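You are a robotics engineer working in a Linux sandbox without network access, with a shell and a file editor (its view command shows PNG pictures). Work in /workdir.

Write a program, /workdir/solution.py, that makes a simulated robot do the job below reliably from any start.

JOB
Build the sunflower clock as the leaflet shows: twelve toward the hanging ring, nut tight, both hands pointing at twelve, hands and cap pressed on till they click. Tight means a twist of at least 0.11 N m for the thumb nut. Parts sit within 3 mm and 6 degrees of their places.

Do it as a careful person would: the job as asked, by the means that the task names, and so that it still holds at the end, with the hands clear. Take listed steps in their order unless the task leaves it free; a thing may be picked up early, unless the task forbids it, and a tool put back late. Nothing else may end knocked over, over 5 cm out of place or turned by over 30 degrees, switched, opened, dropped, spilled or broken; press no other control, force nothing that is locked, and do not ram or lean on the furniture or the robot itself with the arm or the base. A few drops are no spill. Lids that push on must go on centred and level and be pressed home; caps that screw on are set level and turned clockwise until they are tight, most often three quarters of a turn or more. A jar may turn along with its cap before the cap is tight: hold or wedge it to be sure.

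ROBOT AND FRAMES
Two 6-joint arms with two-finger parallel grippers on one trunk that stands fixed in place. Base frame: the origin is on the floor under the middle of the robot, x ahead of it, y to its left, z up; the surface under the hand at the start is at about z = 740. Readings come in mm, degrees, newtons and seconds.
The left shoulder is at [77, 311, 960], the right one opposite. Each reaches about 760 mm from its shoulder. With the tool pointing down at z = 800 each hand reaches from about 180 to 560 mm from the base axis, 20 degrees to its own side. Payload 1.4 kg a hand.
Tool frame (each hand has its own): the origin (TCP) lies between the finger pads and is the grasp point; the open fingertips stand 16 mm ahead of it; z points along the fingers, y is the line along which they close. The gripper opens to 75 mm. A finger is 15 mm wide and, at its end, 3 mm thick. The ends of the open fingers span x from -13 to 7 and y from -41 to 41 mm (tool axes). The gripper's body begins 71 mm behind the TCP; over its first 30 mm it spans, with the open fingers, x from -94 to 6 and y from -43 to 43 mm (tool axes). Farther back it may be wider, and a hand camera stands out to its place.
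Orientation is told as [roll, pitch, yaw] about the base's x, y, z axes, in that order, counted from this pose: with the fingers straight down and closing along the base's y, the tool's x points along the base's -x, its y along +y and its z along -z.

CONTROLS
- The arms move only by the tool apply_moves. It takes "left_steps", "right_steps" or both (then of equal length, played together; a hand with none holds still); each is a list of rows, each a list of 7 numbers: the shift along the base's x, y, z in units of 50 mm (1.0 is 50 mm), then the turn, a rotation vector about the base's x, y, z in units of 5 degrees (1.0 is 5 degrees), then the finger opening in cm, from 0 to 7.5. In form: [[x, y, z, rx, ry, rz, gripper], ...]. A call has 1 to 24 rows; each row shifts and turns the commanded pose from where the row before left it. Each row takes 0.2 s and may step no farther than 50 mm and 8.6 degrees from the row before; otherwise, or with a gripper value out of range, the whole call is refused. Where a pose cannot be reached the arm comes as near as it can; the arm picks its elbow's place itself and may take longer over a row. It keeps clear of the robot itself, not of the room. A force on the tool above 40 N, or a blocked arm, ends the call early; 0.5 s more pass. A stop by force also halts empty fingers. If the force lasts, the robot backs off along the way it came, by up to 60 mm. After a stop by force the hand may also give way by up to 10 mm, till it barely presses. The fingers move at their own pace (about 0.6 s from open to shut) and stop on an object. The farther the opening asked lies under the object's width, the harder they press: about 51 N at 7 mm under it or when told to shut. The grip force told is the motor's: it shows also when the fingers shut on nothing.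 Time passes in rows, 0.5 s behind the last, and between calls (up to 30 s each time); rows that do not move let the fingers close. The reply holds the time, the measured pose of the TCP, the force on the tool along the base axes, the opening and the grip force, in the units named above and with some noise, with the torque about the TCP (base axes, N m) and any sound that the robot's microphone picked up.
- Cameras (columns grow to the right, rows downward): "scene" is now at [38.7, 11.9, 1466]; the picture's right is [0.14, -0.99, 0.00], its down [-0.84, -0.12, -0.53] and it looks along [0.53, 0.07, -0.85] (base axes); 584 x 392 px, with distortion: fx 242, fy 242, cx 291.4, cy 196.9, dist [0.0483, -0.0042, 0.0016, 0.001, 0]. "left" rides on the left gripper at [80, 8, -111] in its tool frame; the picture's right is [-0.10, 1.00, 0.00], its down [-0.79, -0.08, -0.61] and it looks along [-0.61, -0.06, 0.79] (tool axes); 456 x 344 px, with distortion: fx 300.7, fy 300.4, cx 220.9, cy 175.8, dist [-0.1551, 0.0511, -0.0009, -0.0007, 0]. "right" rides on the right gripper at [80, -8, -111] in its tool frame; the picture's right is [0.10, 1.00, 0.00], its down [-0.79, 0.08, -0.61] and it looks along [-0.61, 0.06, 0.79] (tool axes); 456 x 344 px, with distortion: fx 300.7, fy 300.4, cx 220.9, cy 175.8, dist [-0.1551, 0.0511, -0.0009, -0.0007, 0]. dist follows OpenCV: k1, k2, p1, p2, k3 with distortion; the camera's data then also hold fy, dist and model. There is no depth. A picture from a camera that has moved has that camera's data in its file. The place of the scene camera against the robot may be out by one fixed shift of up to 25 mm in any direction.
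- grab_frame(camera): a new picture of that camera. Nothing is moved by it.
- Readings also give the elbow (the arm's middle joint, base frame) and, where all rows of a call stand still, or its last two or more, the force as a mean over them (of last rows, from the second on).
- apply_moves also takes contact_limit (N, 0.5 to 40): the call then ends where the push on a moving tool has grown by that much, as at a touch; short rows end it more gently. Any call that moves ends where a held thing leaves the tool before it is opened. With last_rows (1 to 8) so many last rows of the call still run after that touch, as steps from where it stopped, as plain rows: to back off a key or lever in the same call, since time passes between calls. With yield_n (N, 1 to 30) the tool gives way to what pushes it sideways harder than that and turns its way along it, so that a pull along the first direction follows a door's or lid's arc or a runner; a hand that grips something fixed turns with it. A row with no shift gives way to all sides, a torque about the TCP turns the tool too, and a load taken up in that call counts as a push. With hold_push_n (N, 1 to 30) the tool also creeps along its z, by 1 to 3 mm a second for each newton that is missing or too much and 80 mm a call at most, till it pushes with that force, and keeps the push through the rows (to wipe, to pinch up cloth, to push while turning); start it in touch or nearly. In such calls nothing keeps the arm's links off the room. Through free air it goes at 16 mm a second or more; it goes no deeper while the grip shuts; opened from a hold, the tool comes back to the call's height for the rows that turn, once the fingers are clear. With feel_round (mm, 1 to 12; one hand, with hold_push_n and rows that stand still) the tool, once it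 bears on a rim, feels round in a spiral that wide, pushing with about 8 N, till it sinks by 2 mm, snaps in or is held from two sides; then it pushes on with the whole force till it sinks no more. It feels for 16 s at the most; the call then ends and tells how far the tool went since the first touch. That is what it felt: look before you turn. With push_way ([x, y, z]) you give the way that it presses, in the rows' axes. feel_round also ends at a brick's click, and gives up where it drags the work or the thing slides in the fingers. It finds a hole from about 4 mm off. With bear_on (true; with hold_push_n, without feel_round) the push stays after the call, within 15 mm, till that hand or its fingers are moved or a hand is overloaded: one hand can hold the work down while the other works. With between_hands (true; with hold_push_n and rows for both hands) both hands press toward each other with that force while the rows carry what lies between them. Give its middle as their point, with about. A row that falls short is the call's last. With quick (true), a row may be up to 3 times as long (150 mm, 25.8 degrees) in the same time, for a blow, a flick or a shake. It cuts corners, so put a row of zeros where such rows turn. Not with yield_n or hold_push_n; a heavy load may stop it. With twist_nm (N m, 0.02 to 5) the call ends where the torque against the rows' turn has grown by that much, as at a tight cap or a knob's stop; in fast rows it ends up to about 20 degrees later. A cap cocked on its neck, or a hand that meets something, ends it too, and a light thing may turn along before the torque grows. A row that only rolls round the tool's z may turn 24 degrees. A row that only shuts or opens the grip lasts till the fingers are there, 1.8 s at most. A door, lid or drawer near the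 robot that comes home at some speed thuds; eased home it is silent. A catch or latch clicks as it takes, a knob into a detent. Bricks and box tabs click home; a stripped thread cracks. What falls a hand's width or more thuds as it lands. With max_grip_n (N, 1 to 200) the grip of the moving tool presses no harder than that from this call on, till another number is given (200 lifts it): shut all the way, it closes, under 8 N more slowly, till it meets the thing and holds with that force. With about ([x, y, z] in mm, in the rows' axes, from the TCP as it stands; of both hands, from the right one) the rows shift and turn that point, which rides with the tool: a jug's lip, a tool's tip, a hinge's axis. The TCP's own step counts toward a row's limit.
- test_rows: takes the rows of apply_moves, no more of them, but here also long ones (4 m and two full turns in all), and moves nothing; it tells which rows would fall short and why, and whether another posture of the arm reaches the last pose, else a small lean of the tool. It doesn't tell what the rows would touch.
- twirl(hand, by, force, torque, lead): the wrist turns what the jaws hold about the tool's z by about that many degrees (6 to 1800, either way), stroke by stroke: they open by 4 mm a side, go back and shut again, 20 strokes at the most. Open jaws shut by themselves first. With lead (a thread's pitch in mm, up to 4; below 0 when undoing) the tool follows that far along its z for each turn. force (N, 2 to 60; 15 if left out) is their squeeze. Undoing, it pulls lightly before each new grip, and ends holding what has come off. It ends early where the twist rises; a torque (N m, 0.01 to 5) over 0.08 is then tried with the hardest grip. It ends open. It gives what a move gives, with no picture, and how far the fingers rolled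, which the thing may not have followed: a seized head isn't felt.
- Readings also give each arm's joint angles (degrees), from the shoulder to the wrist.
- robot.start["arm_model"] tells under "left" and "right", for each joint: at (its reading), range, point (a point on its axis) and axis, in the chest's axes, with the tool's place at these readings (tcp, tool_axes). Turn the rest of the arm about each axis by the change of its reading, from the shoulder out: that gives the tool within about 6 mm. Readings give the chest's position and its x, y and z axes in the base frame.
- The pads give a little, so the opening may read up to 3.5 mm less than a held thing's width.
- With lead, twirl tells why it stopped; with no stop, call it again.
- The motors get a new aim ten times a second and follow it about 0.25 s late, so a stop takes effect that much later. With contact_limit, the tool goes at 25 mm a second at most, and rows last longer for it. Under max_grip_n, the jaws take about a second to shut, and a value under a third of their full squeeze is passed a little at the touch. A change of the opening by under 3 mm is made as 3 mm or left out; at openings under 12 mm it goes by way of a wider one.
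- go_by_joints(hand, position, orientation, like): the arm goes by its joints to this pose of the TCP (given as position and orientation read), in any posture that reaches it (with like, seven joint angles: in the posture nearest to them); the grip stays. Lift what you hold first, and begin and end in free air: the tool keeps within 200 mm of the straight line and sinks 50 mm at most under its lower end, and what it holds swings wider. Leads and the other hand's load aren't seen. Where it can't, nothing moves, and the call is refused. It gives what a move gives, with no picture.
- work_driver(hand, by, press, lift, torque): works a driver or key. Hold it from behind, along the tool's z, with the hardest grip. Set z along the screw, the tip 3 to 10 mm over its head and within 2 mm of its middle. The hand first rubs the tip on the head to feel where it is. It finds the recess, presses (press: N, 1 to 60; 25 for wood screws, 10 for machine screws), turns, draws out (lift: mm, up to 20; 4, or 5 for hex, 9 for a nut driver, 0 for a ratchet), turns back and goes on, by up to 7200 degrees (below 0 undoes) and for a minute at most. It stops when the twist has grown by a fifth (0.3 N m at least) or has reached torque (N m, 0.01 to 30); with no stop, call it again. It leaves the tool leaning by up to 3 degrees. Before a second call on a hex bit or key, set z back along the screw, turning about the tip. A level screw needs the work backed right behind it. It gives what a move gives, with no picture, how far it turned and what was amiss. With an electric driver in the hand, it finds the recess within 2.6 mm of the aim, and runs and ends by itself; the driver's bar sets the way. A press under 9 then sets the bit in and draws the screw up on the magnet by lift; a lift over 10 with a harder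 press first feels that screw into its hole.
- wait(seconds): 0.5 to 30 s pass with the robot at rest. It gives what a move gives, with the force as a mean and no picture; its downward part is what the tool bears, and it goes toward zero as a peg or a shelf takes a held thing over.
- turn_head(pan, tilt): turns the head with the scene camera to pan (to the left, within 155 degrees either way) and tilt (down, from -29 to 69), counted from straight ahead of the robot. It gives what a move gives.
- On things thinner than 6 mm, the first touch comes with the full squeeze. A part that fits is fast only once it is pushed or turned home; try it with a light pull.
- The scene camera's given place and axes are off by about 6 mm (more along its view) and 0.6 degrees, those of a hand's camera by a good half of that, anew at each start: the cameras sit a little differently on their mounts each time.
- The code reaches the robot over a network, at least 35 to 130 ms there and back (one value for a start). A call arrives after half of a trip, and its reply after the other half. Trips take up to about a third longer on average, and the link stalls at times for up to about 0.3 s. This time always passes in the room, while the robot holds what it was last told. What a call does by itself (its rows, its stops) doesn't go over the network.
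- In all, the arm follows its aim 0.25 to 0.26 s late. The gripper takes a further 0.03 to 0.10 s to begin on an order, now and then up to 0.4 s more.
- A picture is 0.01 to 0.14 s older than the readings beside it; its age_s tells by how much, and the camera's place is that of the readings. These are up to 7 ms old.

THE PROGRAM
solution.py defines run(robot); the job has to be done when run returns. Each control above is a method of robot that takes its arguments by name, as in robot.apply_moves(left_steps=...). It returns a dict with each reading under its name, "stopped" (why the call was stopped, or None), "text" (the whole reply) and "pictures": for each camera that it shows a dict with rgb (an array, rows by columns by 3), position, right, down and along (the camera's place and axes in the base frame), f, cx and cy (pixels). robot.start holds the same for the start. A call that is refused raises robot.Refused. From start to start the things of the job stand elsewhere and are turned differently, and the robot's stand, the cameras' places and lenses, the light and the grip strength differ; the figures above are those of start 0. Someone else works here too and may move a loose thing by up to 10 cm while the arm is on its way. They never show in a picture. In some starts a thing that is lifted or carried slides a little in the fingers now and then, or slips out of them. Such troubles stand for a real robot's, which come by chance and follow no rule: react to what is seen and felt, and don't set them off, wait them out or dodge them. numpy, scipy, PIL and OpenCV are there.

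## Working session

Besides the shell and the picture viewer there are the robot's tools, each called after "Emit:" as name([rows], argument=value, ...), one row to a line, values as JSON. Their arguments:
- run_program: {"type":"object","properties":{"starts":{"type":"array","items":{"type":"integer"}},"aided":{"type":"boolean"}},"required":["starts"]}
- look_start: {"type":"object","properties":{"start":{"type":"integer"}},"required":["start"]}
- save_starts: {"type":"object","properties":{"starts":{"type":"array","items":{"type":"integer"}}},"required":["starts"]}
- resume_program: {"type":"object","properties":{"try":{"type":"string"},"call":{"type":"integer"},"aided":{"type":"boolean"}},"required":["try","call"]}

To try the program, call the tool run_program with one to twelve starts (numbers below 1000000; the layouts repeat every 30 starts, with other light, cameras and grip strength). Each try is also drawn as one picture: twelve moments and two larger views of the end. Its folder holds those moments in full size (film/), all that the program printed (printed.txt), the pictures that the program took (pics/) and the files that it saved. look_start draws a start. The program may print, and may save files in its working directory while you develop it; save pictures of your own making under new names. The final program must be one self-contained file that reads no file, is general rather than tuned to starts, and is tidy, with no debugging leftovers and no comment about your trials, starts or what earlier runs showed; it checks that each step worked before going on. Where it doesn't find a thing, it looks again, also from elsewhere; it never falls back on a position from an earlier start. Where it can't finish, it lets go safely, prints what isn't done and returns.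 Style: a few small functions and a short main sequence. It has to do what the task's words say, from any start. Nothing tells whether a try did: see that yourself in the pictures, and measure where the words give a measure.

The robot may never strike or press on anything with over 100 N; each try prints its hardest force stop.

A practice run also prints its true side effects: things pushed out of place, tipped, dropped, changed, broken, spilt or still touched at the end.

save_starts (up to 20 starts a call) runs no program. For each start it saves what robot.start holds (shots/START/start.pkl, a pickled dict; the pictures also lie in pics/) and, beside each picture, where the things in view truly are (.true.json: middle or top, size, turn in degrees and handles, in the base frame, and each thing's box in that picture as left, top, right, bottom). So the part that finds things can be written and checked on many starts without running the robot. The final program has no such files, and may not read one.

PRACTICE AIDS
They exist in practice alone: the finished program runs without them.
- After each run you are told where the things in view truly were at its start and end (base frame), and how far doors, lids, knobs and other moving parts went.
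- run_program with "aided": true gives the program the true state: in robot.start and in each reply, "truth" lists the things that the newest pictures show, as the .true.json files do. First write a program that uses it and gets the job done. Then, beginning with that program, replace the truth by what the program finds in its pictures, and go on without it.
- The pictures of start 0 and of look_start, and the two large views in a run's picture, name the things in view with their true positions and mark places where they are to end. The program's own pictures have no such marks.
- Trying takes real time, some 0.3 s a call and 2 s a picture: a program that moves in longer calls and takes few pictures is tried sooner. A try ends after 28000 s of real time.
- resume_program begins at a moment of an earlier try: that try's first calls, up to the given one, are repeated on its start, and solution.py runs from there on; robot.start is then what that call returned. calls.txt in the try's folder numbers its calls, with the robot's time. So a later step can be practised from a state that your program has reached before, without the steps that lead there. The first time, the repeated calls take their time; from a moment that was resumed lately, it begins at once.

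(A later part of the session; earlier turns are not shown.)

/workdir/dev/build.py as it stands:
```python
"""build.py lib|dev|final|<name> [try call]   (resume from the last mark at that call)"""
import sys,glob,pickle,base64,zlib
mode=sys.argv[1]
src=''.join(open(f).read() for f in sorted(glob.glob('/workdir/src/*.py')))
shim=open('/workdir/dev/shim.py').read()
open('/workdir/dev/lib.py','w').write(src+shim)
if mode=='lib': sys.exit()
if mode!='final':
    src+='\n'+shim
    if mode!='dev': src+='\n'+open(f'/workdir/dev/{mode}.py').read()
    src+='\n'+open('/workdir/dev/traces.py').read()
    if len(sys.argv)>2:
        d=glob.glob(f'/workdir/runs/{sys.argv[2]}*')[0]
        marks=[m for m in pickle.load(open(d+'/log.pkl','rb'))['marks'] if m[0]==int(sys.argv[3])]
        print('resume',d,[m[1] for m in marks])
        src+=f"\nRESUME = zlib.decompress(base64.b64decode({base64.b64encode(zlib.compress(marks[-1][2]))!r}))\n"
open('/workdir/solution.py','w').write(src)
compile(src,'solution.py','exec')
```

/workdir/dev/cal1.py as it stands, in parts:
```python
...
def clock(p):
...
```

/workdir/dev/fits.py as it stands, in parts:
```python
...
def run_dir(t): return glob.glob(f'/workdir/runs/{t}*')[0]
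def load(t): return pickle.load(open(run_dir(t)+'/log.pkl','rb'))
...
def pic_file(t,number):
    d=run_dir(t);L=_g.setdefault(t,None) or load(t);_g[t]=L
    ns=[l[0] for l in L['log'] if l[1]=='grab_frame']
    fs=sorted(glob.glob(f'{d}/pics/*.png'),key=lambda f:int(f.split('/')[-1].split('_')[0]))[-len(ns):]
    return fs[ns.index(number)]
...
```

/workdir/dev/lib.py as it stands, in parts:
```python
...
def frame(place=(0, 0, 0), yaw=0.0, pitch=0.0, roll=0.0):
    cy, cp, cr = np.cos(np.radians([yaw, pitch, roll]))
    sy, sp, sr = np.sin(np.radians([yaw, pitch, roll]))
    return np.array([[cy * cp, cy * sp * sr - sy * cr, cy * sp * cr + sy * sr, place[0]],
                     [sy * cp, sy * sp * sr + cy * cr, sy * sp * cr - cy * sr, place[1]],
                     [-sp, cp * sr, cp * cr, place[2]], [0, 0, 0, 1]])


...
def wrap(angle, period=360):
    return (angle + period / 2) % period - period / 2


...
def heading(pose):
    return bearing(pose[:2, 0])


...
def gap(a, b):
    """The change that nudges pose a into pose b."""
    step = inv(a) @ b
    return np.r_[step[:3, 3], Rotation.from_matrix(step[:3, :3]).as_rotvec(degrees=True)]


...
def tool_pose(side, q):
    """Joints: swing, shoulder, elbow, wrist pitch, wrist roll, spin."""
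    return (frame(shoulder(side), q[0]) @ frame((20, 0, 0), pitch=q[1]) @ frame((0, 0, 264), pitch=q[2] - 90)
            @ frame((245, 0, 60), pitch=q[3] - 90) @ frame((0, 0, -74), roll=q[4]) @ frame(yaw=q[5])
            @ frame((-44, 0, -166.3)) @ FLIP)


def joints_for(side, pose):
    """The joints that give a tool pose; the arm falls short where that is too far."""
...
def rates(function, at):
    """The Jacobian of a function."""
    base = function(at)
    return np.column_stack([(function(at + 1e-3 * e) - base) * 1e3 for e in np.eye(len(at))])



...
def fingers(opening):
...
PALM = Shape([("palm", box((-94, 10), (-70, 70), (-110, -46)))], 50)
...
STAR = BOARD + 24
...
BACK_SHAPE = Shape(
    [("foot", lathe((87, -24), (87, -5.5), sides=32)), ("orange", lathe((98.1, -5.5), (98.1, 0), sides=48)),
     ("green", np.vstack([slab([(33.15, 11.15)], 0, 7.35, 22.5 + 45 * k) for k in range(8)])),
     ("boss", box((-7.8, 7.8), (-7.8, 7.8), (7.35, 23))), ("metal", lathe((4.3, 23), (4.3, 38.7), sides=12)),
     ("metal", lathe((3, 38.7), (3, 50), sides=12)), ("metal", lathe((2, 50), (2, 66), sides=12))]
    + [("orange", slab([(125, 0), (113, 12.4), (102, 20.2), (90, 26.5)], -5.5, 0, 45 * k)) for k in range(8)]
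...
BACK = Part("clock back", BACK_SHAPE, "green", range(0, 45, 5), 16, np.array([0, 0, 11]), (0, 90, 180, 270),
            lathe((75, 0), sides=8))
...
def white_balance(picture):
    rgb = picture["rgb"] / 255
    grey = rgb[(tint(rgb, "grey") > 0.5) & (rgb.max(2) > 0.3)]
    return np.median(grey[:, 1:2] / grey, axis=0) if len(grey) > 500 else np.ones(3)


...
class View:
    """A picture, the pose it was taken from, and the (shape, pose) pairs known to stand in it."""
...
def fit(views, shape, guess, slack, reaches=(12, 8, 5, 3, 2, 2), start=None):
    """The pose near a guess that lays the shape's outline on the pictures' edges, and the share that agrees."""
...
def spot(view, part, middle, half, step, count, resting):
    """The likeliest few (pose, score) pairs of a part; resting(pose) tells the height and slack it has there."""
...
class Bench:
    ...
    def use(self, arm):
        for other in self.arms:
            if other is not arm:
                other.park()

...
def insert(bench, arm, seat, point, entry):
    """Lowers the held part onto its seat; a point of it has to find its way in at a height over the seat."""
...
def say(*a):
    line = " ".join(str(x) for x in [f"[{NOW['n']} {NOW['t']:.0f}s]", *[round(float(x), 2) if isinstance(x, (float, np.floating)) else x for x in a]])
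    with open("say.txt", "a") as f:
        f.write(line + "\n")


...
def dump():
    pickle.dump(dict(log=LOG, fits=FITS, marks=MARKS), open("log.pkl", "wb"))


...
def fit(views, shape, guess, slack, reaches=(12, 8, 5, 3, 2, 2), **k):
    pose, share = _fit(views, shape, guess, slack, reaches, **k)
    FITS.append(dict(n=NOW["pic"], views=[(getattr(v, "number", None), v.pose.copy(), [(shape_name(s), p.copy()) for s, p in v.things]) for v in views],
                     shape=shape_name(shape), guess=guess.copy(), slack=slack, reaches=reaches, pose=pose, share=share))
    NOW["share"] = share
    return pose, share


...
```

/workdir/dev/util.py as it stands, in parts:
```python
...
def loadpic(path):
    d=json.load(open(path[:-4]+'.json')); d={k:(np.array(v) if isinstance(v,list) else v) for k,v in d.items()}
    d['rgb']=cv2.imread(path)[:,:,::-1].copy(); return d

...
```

```bash
cd /workdir; cat > /tmp/x.py <<'E'
import sys;sys.path.insert(0,'/workdir/dev')
from fits import *
import matplotlib;matplotlib.use('Agg')
import matplotlib.pyplot as plt
R=pickle.load(open(run_dir('012')+'/r.pkl','rb'));clock=frame((534,107,773));out=[];rel=None
for j,n,aim,q,F,mount in R:
    p=loadpic(pic_file('012',n));T=tool_pose('right',q);v=View(p,white_balance(p),T@mount,[(fingers(75),T),(PALM,T)])
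    if rel is None:
        P,sc=spot(v,BACK,clock[:3,3],(200,200),2,1,lambda _:(STAR,(40,40,40,8,8,10)))[0];P=P@frame(yaw=45*round(wrap(-heading(P))/45));P,sh=fit([v],BACK_SHAPE,P,(40,40,40,8,8,10))
    rel=P;P,sh=fit([v],BACK_SHAPE,rel,(40,40,40,8,8,10))
    Tt=clock@inv(P)@T;out.append((j,aim,q,joints_for('right',Tt),T,Tt,F,sh))
pickle.dump(out,open('/tmp/o2.pkl','wb'))
for j,aim,q,qt,T,Tt,F,sh in out:
    b=[o for o in out if o[0]==j][0];J=rates(lambda x:gap(b[5],tool_pose('right',x)),b[3])[:,j];w=np.array([1,1,1,3,3,3.])
    d=gap(b[5],Tt);a=(J*w)@(d*w)/((J*w)@(J*w))
    print(j+1,'aim %.2f read %.2f true %.2f'%(aim[j]-b[2][j],q[j]-b[2][j],a),'rest',d-a*J,'othersread',(q-b[2]).round(1),F)
E
python /tmp/x.py 2>&1 | tail -90
```

```text
Traceback (most recent call last):
  File "/tmp/x.py", line 3, in <module>
    import matplotlib;matplotlib.use('Agg')
    ^^^^^^^^^^^^^^^^^
ModuleNotFoundError: No module named 'matplotlib'
```

```bash
cd /workdir; sed -i '/matplotlib/d' /tmp/x.py; sed -i "s/,'rest',d-a\*J,'othersread',(q-b\[2\]).round(1),F)/,'t-r %.2f'%(a-q[j]+b[2][j]),'rest',(d-a*J)[:3],'tau %.2f'%(rates(lambda x:tool_pose('right',x)[:3,3],q)[:,j]@F*57.3e-3))/" /tmp/x.py; python /tmp/x.py 2>&1 | tail -90
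```

```text
1 aim 0.67 read 0.00 true -0.00 t-r -0.00 rest [-0.  0. -0.] tau -0.20
1 aim 1.07 read 0.59 true -2.77 t-r -3.36 rest [-35.4   2.7  33.1] tau -0.29
1 aim 1.47 read 1.03 true -5.02 t-r -6.06 rest [-49.7  -6.6  19.6] tau -0.21
1 aim 1.87 read 1.43 true -4.58 t-r -6.01 rest [-50.1  -6.3  19.4] tau -0.04
1 aim 1.47 read 1.36 true -4.57 t-r -5.93 rest [-50.2  -6.3  19.5] tau -0.35
1 aim 1.07 read 1.18 true -4.57 t-r -5.75 rest [-50.4  -6.2  19.5] tau 0.25
1 aim 0.67 read 1.01 true -4.59 t-r -5.59 rest [-50.5  -6.3  19.6] tau 0.23
1 aim 0.27 read 0.88 true -4.68 t-r -5.56 rest [-50.5  -6.4  19.6] tau 0.70
1 aim -0.13 read 0.20 true -5.41 t-r -5.61 rest [-50.1  -6.6  19.4] tau 0.57
1 aim -0.53 read -0.08 true -5.71 t-r -5.63 rest [-50.   -6.8  19.1] tau 0.71
1 aim -0.13 read 0.01 true -5.73 t-r -5.74 rest [-51.1  -6.3  19.4] tau 0.09
1 aim 0.27 read 0.21 true -5.74 t-r -5.95 rest [-51.1  -6.3  19.4] tau 0.17
1 aim 0.67 read 0.31 true -5.72 t-r -6.03 rest [-51.1  -6.2  19.4] tau -0.24
1 aim 1.07 read 0.56 true -5.55 t-r -6.11 rest [-51.4  -6.2  19.6] tau -0.65
4 aim 0.09 read 0.00 true 0.00 t-r 0.00 rest [-0. -0.  0.] tau -0.13
4 aim 0.79 read 0.04 true 0.02 t-r -0.02 rest [0.  0.2 0.1] tau -0.55
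4 aim 1.49 read 0.17 true 0.12 t-r -0.05 rest [0.1 0.4 0.2] tau -0.08
4 aim 2.19 read 1.12 true 1.15 t-r 0.04 rest [-0.   0.3  0.1] tau 0.41
4 aim 1.49 read 1.16 true 1.18 t-r 0.02 rest [0.1 0.2 0.4] tau 0.06
4 aim 0.79 read 1.10 true 1.18 t-r 0.08 rest [0.1 0.4 0.4] tau 0.46
4 aim 0.09 read 0.49 true 0.58 t-r 0.08 rest [0.  0.4 0.5] tau 0.13
4 aim -0.61 read -0.46 true -0.38 t-r 0.07 rest [0.2 0.7 0.7] tau -0.17
4 aim -1.31 read -0.52 true -0.42 t-r 0.11 rest [0.1 0.8 0.5] tau 1.52
4 aim -2.01 read -0.81 true -0.67 t-r 0.14 rest [0.1 1.  0.5] tau 1.23
4 aim -1.31 read -0.93 true -0.86 t-r 0.06 rest [0.1 1.1 0.4] tau 0.84
4 aim -0.61 read -0.97 true -0.87 t-r 0.10 rest [0.1 1.  0.5] tau 1.51
4 aim 0.09 read -0.28 true -0.28 t-r 0.00 rest [0.  1.2 0.6] tau 0.98
4 aim 0.79 read -0.19 true -0.25 t-r -0.05 rest [0.1 1.3 0.6] tau -0.20
5 aim 0.82 read 0.00 true 0.00 t-r 0.00 rest [-0.  0. -0.] tau -0.06
5 aim 1.42 read 0.66 true 0.60 t-r -0.06 rest [ 1.3 -0.1 -0.3] tau -0.14
5 aim 2.02 read 0.99 true 0.97 t-r -0.02 rest [ 1.3 -0.  -0.3] tau -0.10
5 aim 2.62 read 1.55 true 1.49 t-r -0.06 rest [ 1.3  0.1 -0.3] tau -0.09
5 aim 2.02 read 1.57 true 1.65 t-r 0.07 rest [ 1.5  0.3 -0.4] tau -0.09
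5 aim 1.42 read 1.55 true 1.66 t-r 0.12 rest [ 1.6  0.4 -0.3] tau 0.03
5 aim 0.82 read 1.41 true 1.68 t-r 0.27 rest [ 1.6  0.4 -0.3] tau 0.03
5 aim 0.22 read 1.17 true 1.52 t-r 0.35 rest [ 1.7  0.3 -0.2] tau -0.11
5 aim -0.38 read 0.62 true 0.93 t-r 0.30 rest [ 1.5  0.3 -0.1] tau -0.02
5 aim -0.98 read -0.18 true 0.13 t-r 0.31 rest [1.4 0.2 0.1] tau -0.05
5 aim -0.38 read -0.13 true 0.13 t-r 0.26 rest [ 1.5  0.1 -0.1] tau -0.12
5 aim 0.22 read 0.03 true 0.14 t-r 0.11 rest [1.5 0.2 0. ] tau 0.12
5 aim 0.82 read 0.03 true 0.15 t-r 0.12 rest [1.5 0.1 0.1] tau 0.06
5 aim 1.42 read 0.32 true 0.32 t-r -0.00 rest [1.6 0.3 0. ] tau -0.19
6 aim 0.84 read 0.00 true -0.00 t-r -0.00 rest [-0. -0.  0.] tau -0.03
6 aim 1.44 read 0.50 true 0.53 t-r 0.03 rest [ 0.1 -0.   0.2] tau 0.02
6 aim 2.04 read 1.04 true 1.02 t-r -0.02 rest [0.1 0.2 0.3] tau 0.02
6 aim 2.64 read 1.95 true 1.97 t-r 0.03 rest [0.1 0.2 0.2] tau -0.03
6 aim 2.04 read 1.92 true 2.04 t-r 0.12 rest [-0.   0.2  0.4] tau 0.02
6 aim 1.44 read 1.84 true 2.01 t-r 0.17 rest [0.7 0.4 0.2] tau -0.00
6 aim 0.84 read 1.77 true 1.98 t-r 0.21 rest [1.4 0.3 0. ] tau 0.03
6 aim 0.24 read 1.19 true 1.35 t-r 0.16 rest [ 1.4  0.5 -0. ] tau 0.03
6 aim -0.36 read 0.55 true 0.73 t-r 0.18 rest [1.3 0.5 0. ] tau 0.01
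6 aim -0.96 read -0.04 true 0.17 t-r 0.21 rest [1.2 0.3 0.1] tau 0.05
6 aim -0.36 read -0.07 true 0.08 t-r 0.15 rest [1.1 0.5 0.1] tau 0.02
6 aim 0.24 read -0.02 true 0.10 t-r 0.11 rest [1.2 0.4 0. ] tau -0.02
6 aim 0.84 read 0.05 true 0.08 t-r 0.03 rest [ 1.2  0.6 -0. ] tau -0.00
6 aim 1.44 read 0.50 true 0.51 t-r 0.01 rest [1.3 0.7 0. ] tau 0.00
2 aim 1.65 read 0.00 true 0.00 t-r 0.00 rest [-0. -0. -0.] tau -0.21
2 aim 2.45 read 0.77 true 0.73 t-r -0.03 rest [ 0.3  0.  -0. ] tau -0.42
2 aim 3.25 read 1.42 true 1.35 t-r -0.06 rest [ 0.1  0.2 -0. ] tau 0.01
2 aim 4.05 read 2.12 true 2.07 t-r -0.05 rest [ 0.5  0.2 -0.1] tau -0.57
2 aim 3.25 read 2.08 true 2.08 t-r -0.00 rest [ 0.4  0.1 -0.1] tau 0.31
2 aim 2.45 read 2.00 true 2.08 t-r 0.09 rest [ 0.3  0.  -0.1] tau 0.39
2 aim 1.65 read 1.99 true 2.08 t-r 0.09 rest [ 0.4  0.2 -0.1] tau 0.62
2 aim 0.85 read 1.98 true 2.07 t-r 0.09 rest [ 0.5  0.3 -0.1] tau -1.00
2 aim 0.05 read 1.53 true 1.60 t-r 0.07 rest [ 0.4  0.2 -0.1] tau -0.17
2 aim -0.75 read 1.14 true 1.27 t-r 0.14 rest [ 0.3  0.3 -0.1] tau 0.44
2 aim 0.05 read 1.17 true 1.25 t-r 0.08 rest [ 0.2  0.3 -0.1] tau -0.63
2 aim 0.85 read 1.16 true 1.23 t-r 0.06 rest [ 0.2  0.4 -0.1] tau 0.59
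2 aim 1.65 read 1.19 true 1.24 t-r 0.05 rest [ 0.2  0.5 -0.1] tau -0.46
2 aim 2.45 read 1.25 true 1.24 t-r -0.02 rest [ 0.2  0.6 -0.1] tau -0.14
3 aim 0.11 read 0.00 true 0.00 t-r 0.00 rest [ 0. -0. -0.] tau -0.78
3 aim 0.81 read 1.07 true 1.15 t-r 0.09 rest [ 0.3  0.2 -0.3] tau -0.83
3 aim 1.51 read 1.82 true 1.90 t-r 0.08 rest [ 0.   0.  -0.2] tau -1.42
3 aim 2.21 read 2.10 true 2.26 t-r 0.16 rest [ 0.1  0.1 -0.2] tau -1.22
3 aim 1.51 read 2.21 true 2.28 t-r 0.07 rest [ 0.1  0.2 -0.2] tau 1.11
3 aim 0.81 read 2.13 true 2.27 t-r 0.13 rest [ 0.1  0.1 -0.2] tau 0.79
3 aim 0.11 read 1.61 true 1.64 t-r 0.03 rest [-0.   0.  -0.1] tau 1.80
3 aim -0.59 read 1.28 true 1.29 t-r 0.01 rest [0.1 0.1 0. ] tau 1.94
3 aim -1.29 read -0.05 true -0.12 t-r -0.07 rest [-0.2  0.1  0.2] tau 1.95
3 aim -1.99 read -0.14 true -0.28 t-r -0.14 rest [-0.2  0.3  0.3] tau 1.67
3 aim -1.29 read -0.27 true -0.31 t-r -0.04 rest [-0.2  0.3  0.3] tau 0.73
3 aim -0.59 read -0.30 true -0.31 t-r -0.01 rest [-0.2  0.2  0.2] tau -0.31
3 aim 0.11 read 0.35 true 0.33 t-r -0.02 rest [-0.1  0.2  0.2] tau -0.92
3 aim 0.81 read 0.77 true 1.01 t-r 0.25 rest [-0.2  0.1  0.2] tau -1.49
```

```bash
cd /workdir
cat > /tmp/x.py <<'E'
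import sys;sys.path.insert(0,'/workdir/dev')
from util import *
from lib import *
from scipy.optimize import least_squares
O=pickle.load(open('/tmp/o.pkl','rb'));O2=pickle.load(open('/tmp/o2.pkl','rb'))
S=[o for o in pickle.load(open('dev/starterr.pkl','rb')) if o[0]==0 and o[1]=='right'][0]
D=[(joints_for('right',S[2]),S[3])]+[(o[2],o[5]) for o in O2[3::20]]+[(o[0],o[3]) for o in O][:-1]
def model(x,q):
    T=tool_pose('right',q+x[6:12]);T[:3,3]=tool_pose('right',q+x[:6])[:3,3];return T
def res(x,D): return np.array([gap(model(x,q),T)*[1,1,1,3,3,3] for q,T in D])
r=least_squares(lambda x:np.r_[res(x,D).ravel(),x/3],np.zeros(12));print(r.x);print(np.c_[[d[0] for d in D],res(r.x,D)/[1,1,1,3,3,3],[joints_for('right',T)-q for q,T in D]])
E
python /tmp/x.py
```

```text
[-2.1  4.4 -4.   7.2 -5.2 -2.8 -0.6  3.5  3.5  3.5  2.1  2.5]
[[ 28.   10.7  94.3  74.7   0.9 -27.4  -3.3   3.4  -1.7  -0.5   0.    0.2  -4.6   8.7  -8.4  10.4   1.8   6.2]
 [ 45.2  30.9  72.7  55.7  -0.4  -5.8   2.7  -2.3  -0.8  -0.2   0.3   0.1  -4.5   8.  -10.   13.2   2.9   6.2]
 [ 44.4  31.   72.5  54.8  -0.4  -5.6   2.2  -1.6  -0.3  -0.2   0.3   0.1  -4.5   8.1 -10.3  13.3   3.    6.2]
 [ 44.6  31.1  72.5  55.6   0.5  -4.7   2.2  -2.2  -0.7  -0.    0.3   0.2  -4.5   8.2 -10.3  13.3   2.7   6.1]
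 [ 44.6  33.1  72.4  56.    0.6  -4.7   2.5  -1.9   0.4  -0.2   0.4   0.1  -4.4   8.2 -10.1  13.1   2.8   6.2]
 [ 44.7  32.6  73.4  56.    0.8  -4.5   2.1  -2.2  -1.6  -0.    0.3   0.1  -4.4   8.  -10.3  13.4   2.6   6.2]
 [ 41.   29.3  60.6  64.5  -0.7  -0.2   1.1   1.5   1.9  -0.3   0.3   0.2  -4.2   9.1 -11.7  13.7   3.3   5.8]
 [ 41.3  29.6  60.   74.8   0.1  -0.1   0.   -1.3   0.4   0.    0.    0.1  -4.4   9.  -11.4  13.2   2.4   6.2]
 [ 40.9  29.6  60.2  77.3   0.2  -0.   -2.4   1.8   0.6   0.1  -0.6  -0.2  -3.9   8.8 -11.   12.4   2.1   6. ]
 [ 41.3  29.8  59.7  77.6   0.1  -0.1  -1.9  -2.5   0.3   0.4  -0.6   0.1  -4.4   8.8 -11.   12.4   1.9   6.2]
 [ 40.9  29.7  61.7  77.6   0.2  -0.   -2.6  -0.5   0.3   0.6  -0.8  -0.2  -4.    8.4 -10.3  11.8   1.6   6. ]
 [ 40.6  36.7  60.3  67.6  -0.7   0.3  -1.2   3.3  -1.   -0.2   0.1  -0.2  -3.7   9.5 -13.2  14.4   2.6   5.8]
 [ 40.9  41.2  51.5  72.1  -0.1   0.   -0.8  -0.6  -2.3   0.1   0.1  -0.   -4.   11.5 -17.4  16.8   2.3   5.9]
 [ 41.   44.5  45.6  72.8  -0.1  -0.   -0.9  -0.1  -1.8   0.2  -0.1  -0.   -3.9  13.6 -21.9  18.9   2.2   5.8]
 [ 41.1  41.5  52.   71.2   0.1  -0.1  -0.   -0.   -0.8  -0.2   0.5   0.   -4.   11.6 -17.1  16.8   2.5   5.9]
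 [ 40.6  47.2  41.3  71.1   0.3   0.2  -0.6   2.7  -0.3   0.3  -0.2  -0.2  -3.5  11.5 -17.6  16.7   2.3   5.6]
 [ 41.2  44.2  46.5  73.8  -0.2  -0.2  -0.8   0.2  -0.1  -0.2  -0.   -0.   -4.   12.7 -19.6  17.6   2.5   5.9]
 [ 40.7  48.7  38.5  69.6   0.1   0.1   2.5   2.7   2.1   0.4   0.2  -0.3  -3.5  10.3 -14.8  15.4   2.3   5.6]
 [ 41.1  45.9  42.6  72.8  -0.2  -0.2  -0.9   0.4   0.3   0.   -0.3  -0.1  -3.9  12.3 -18.9  17.    2.5   5.8]]
```

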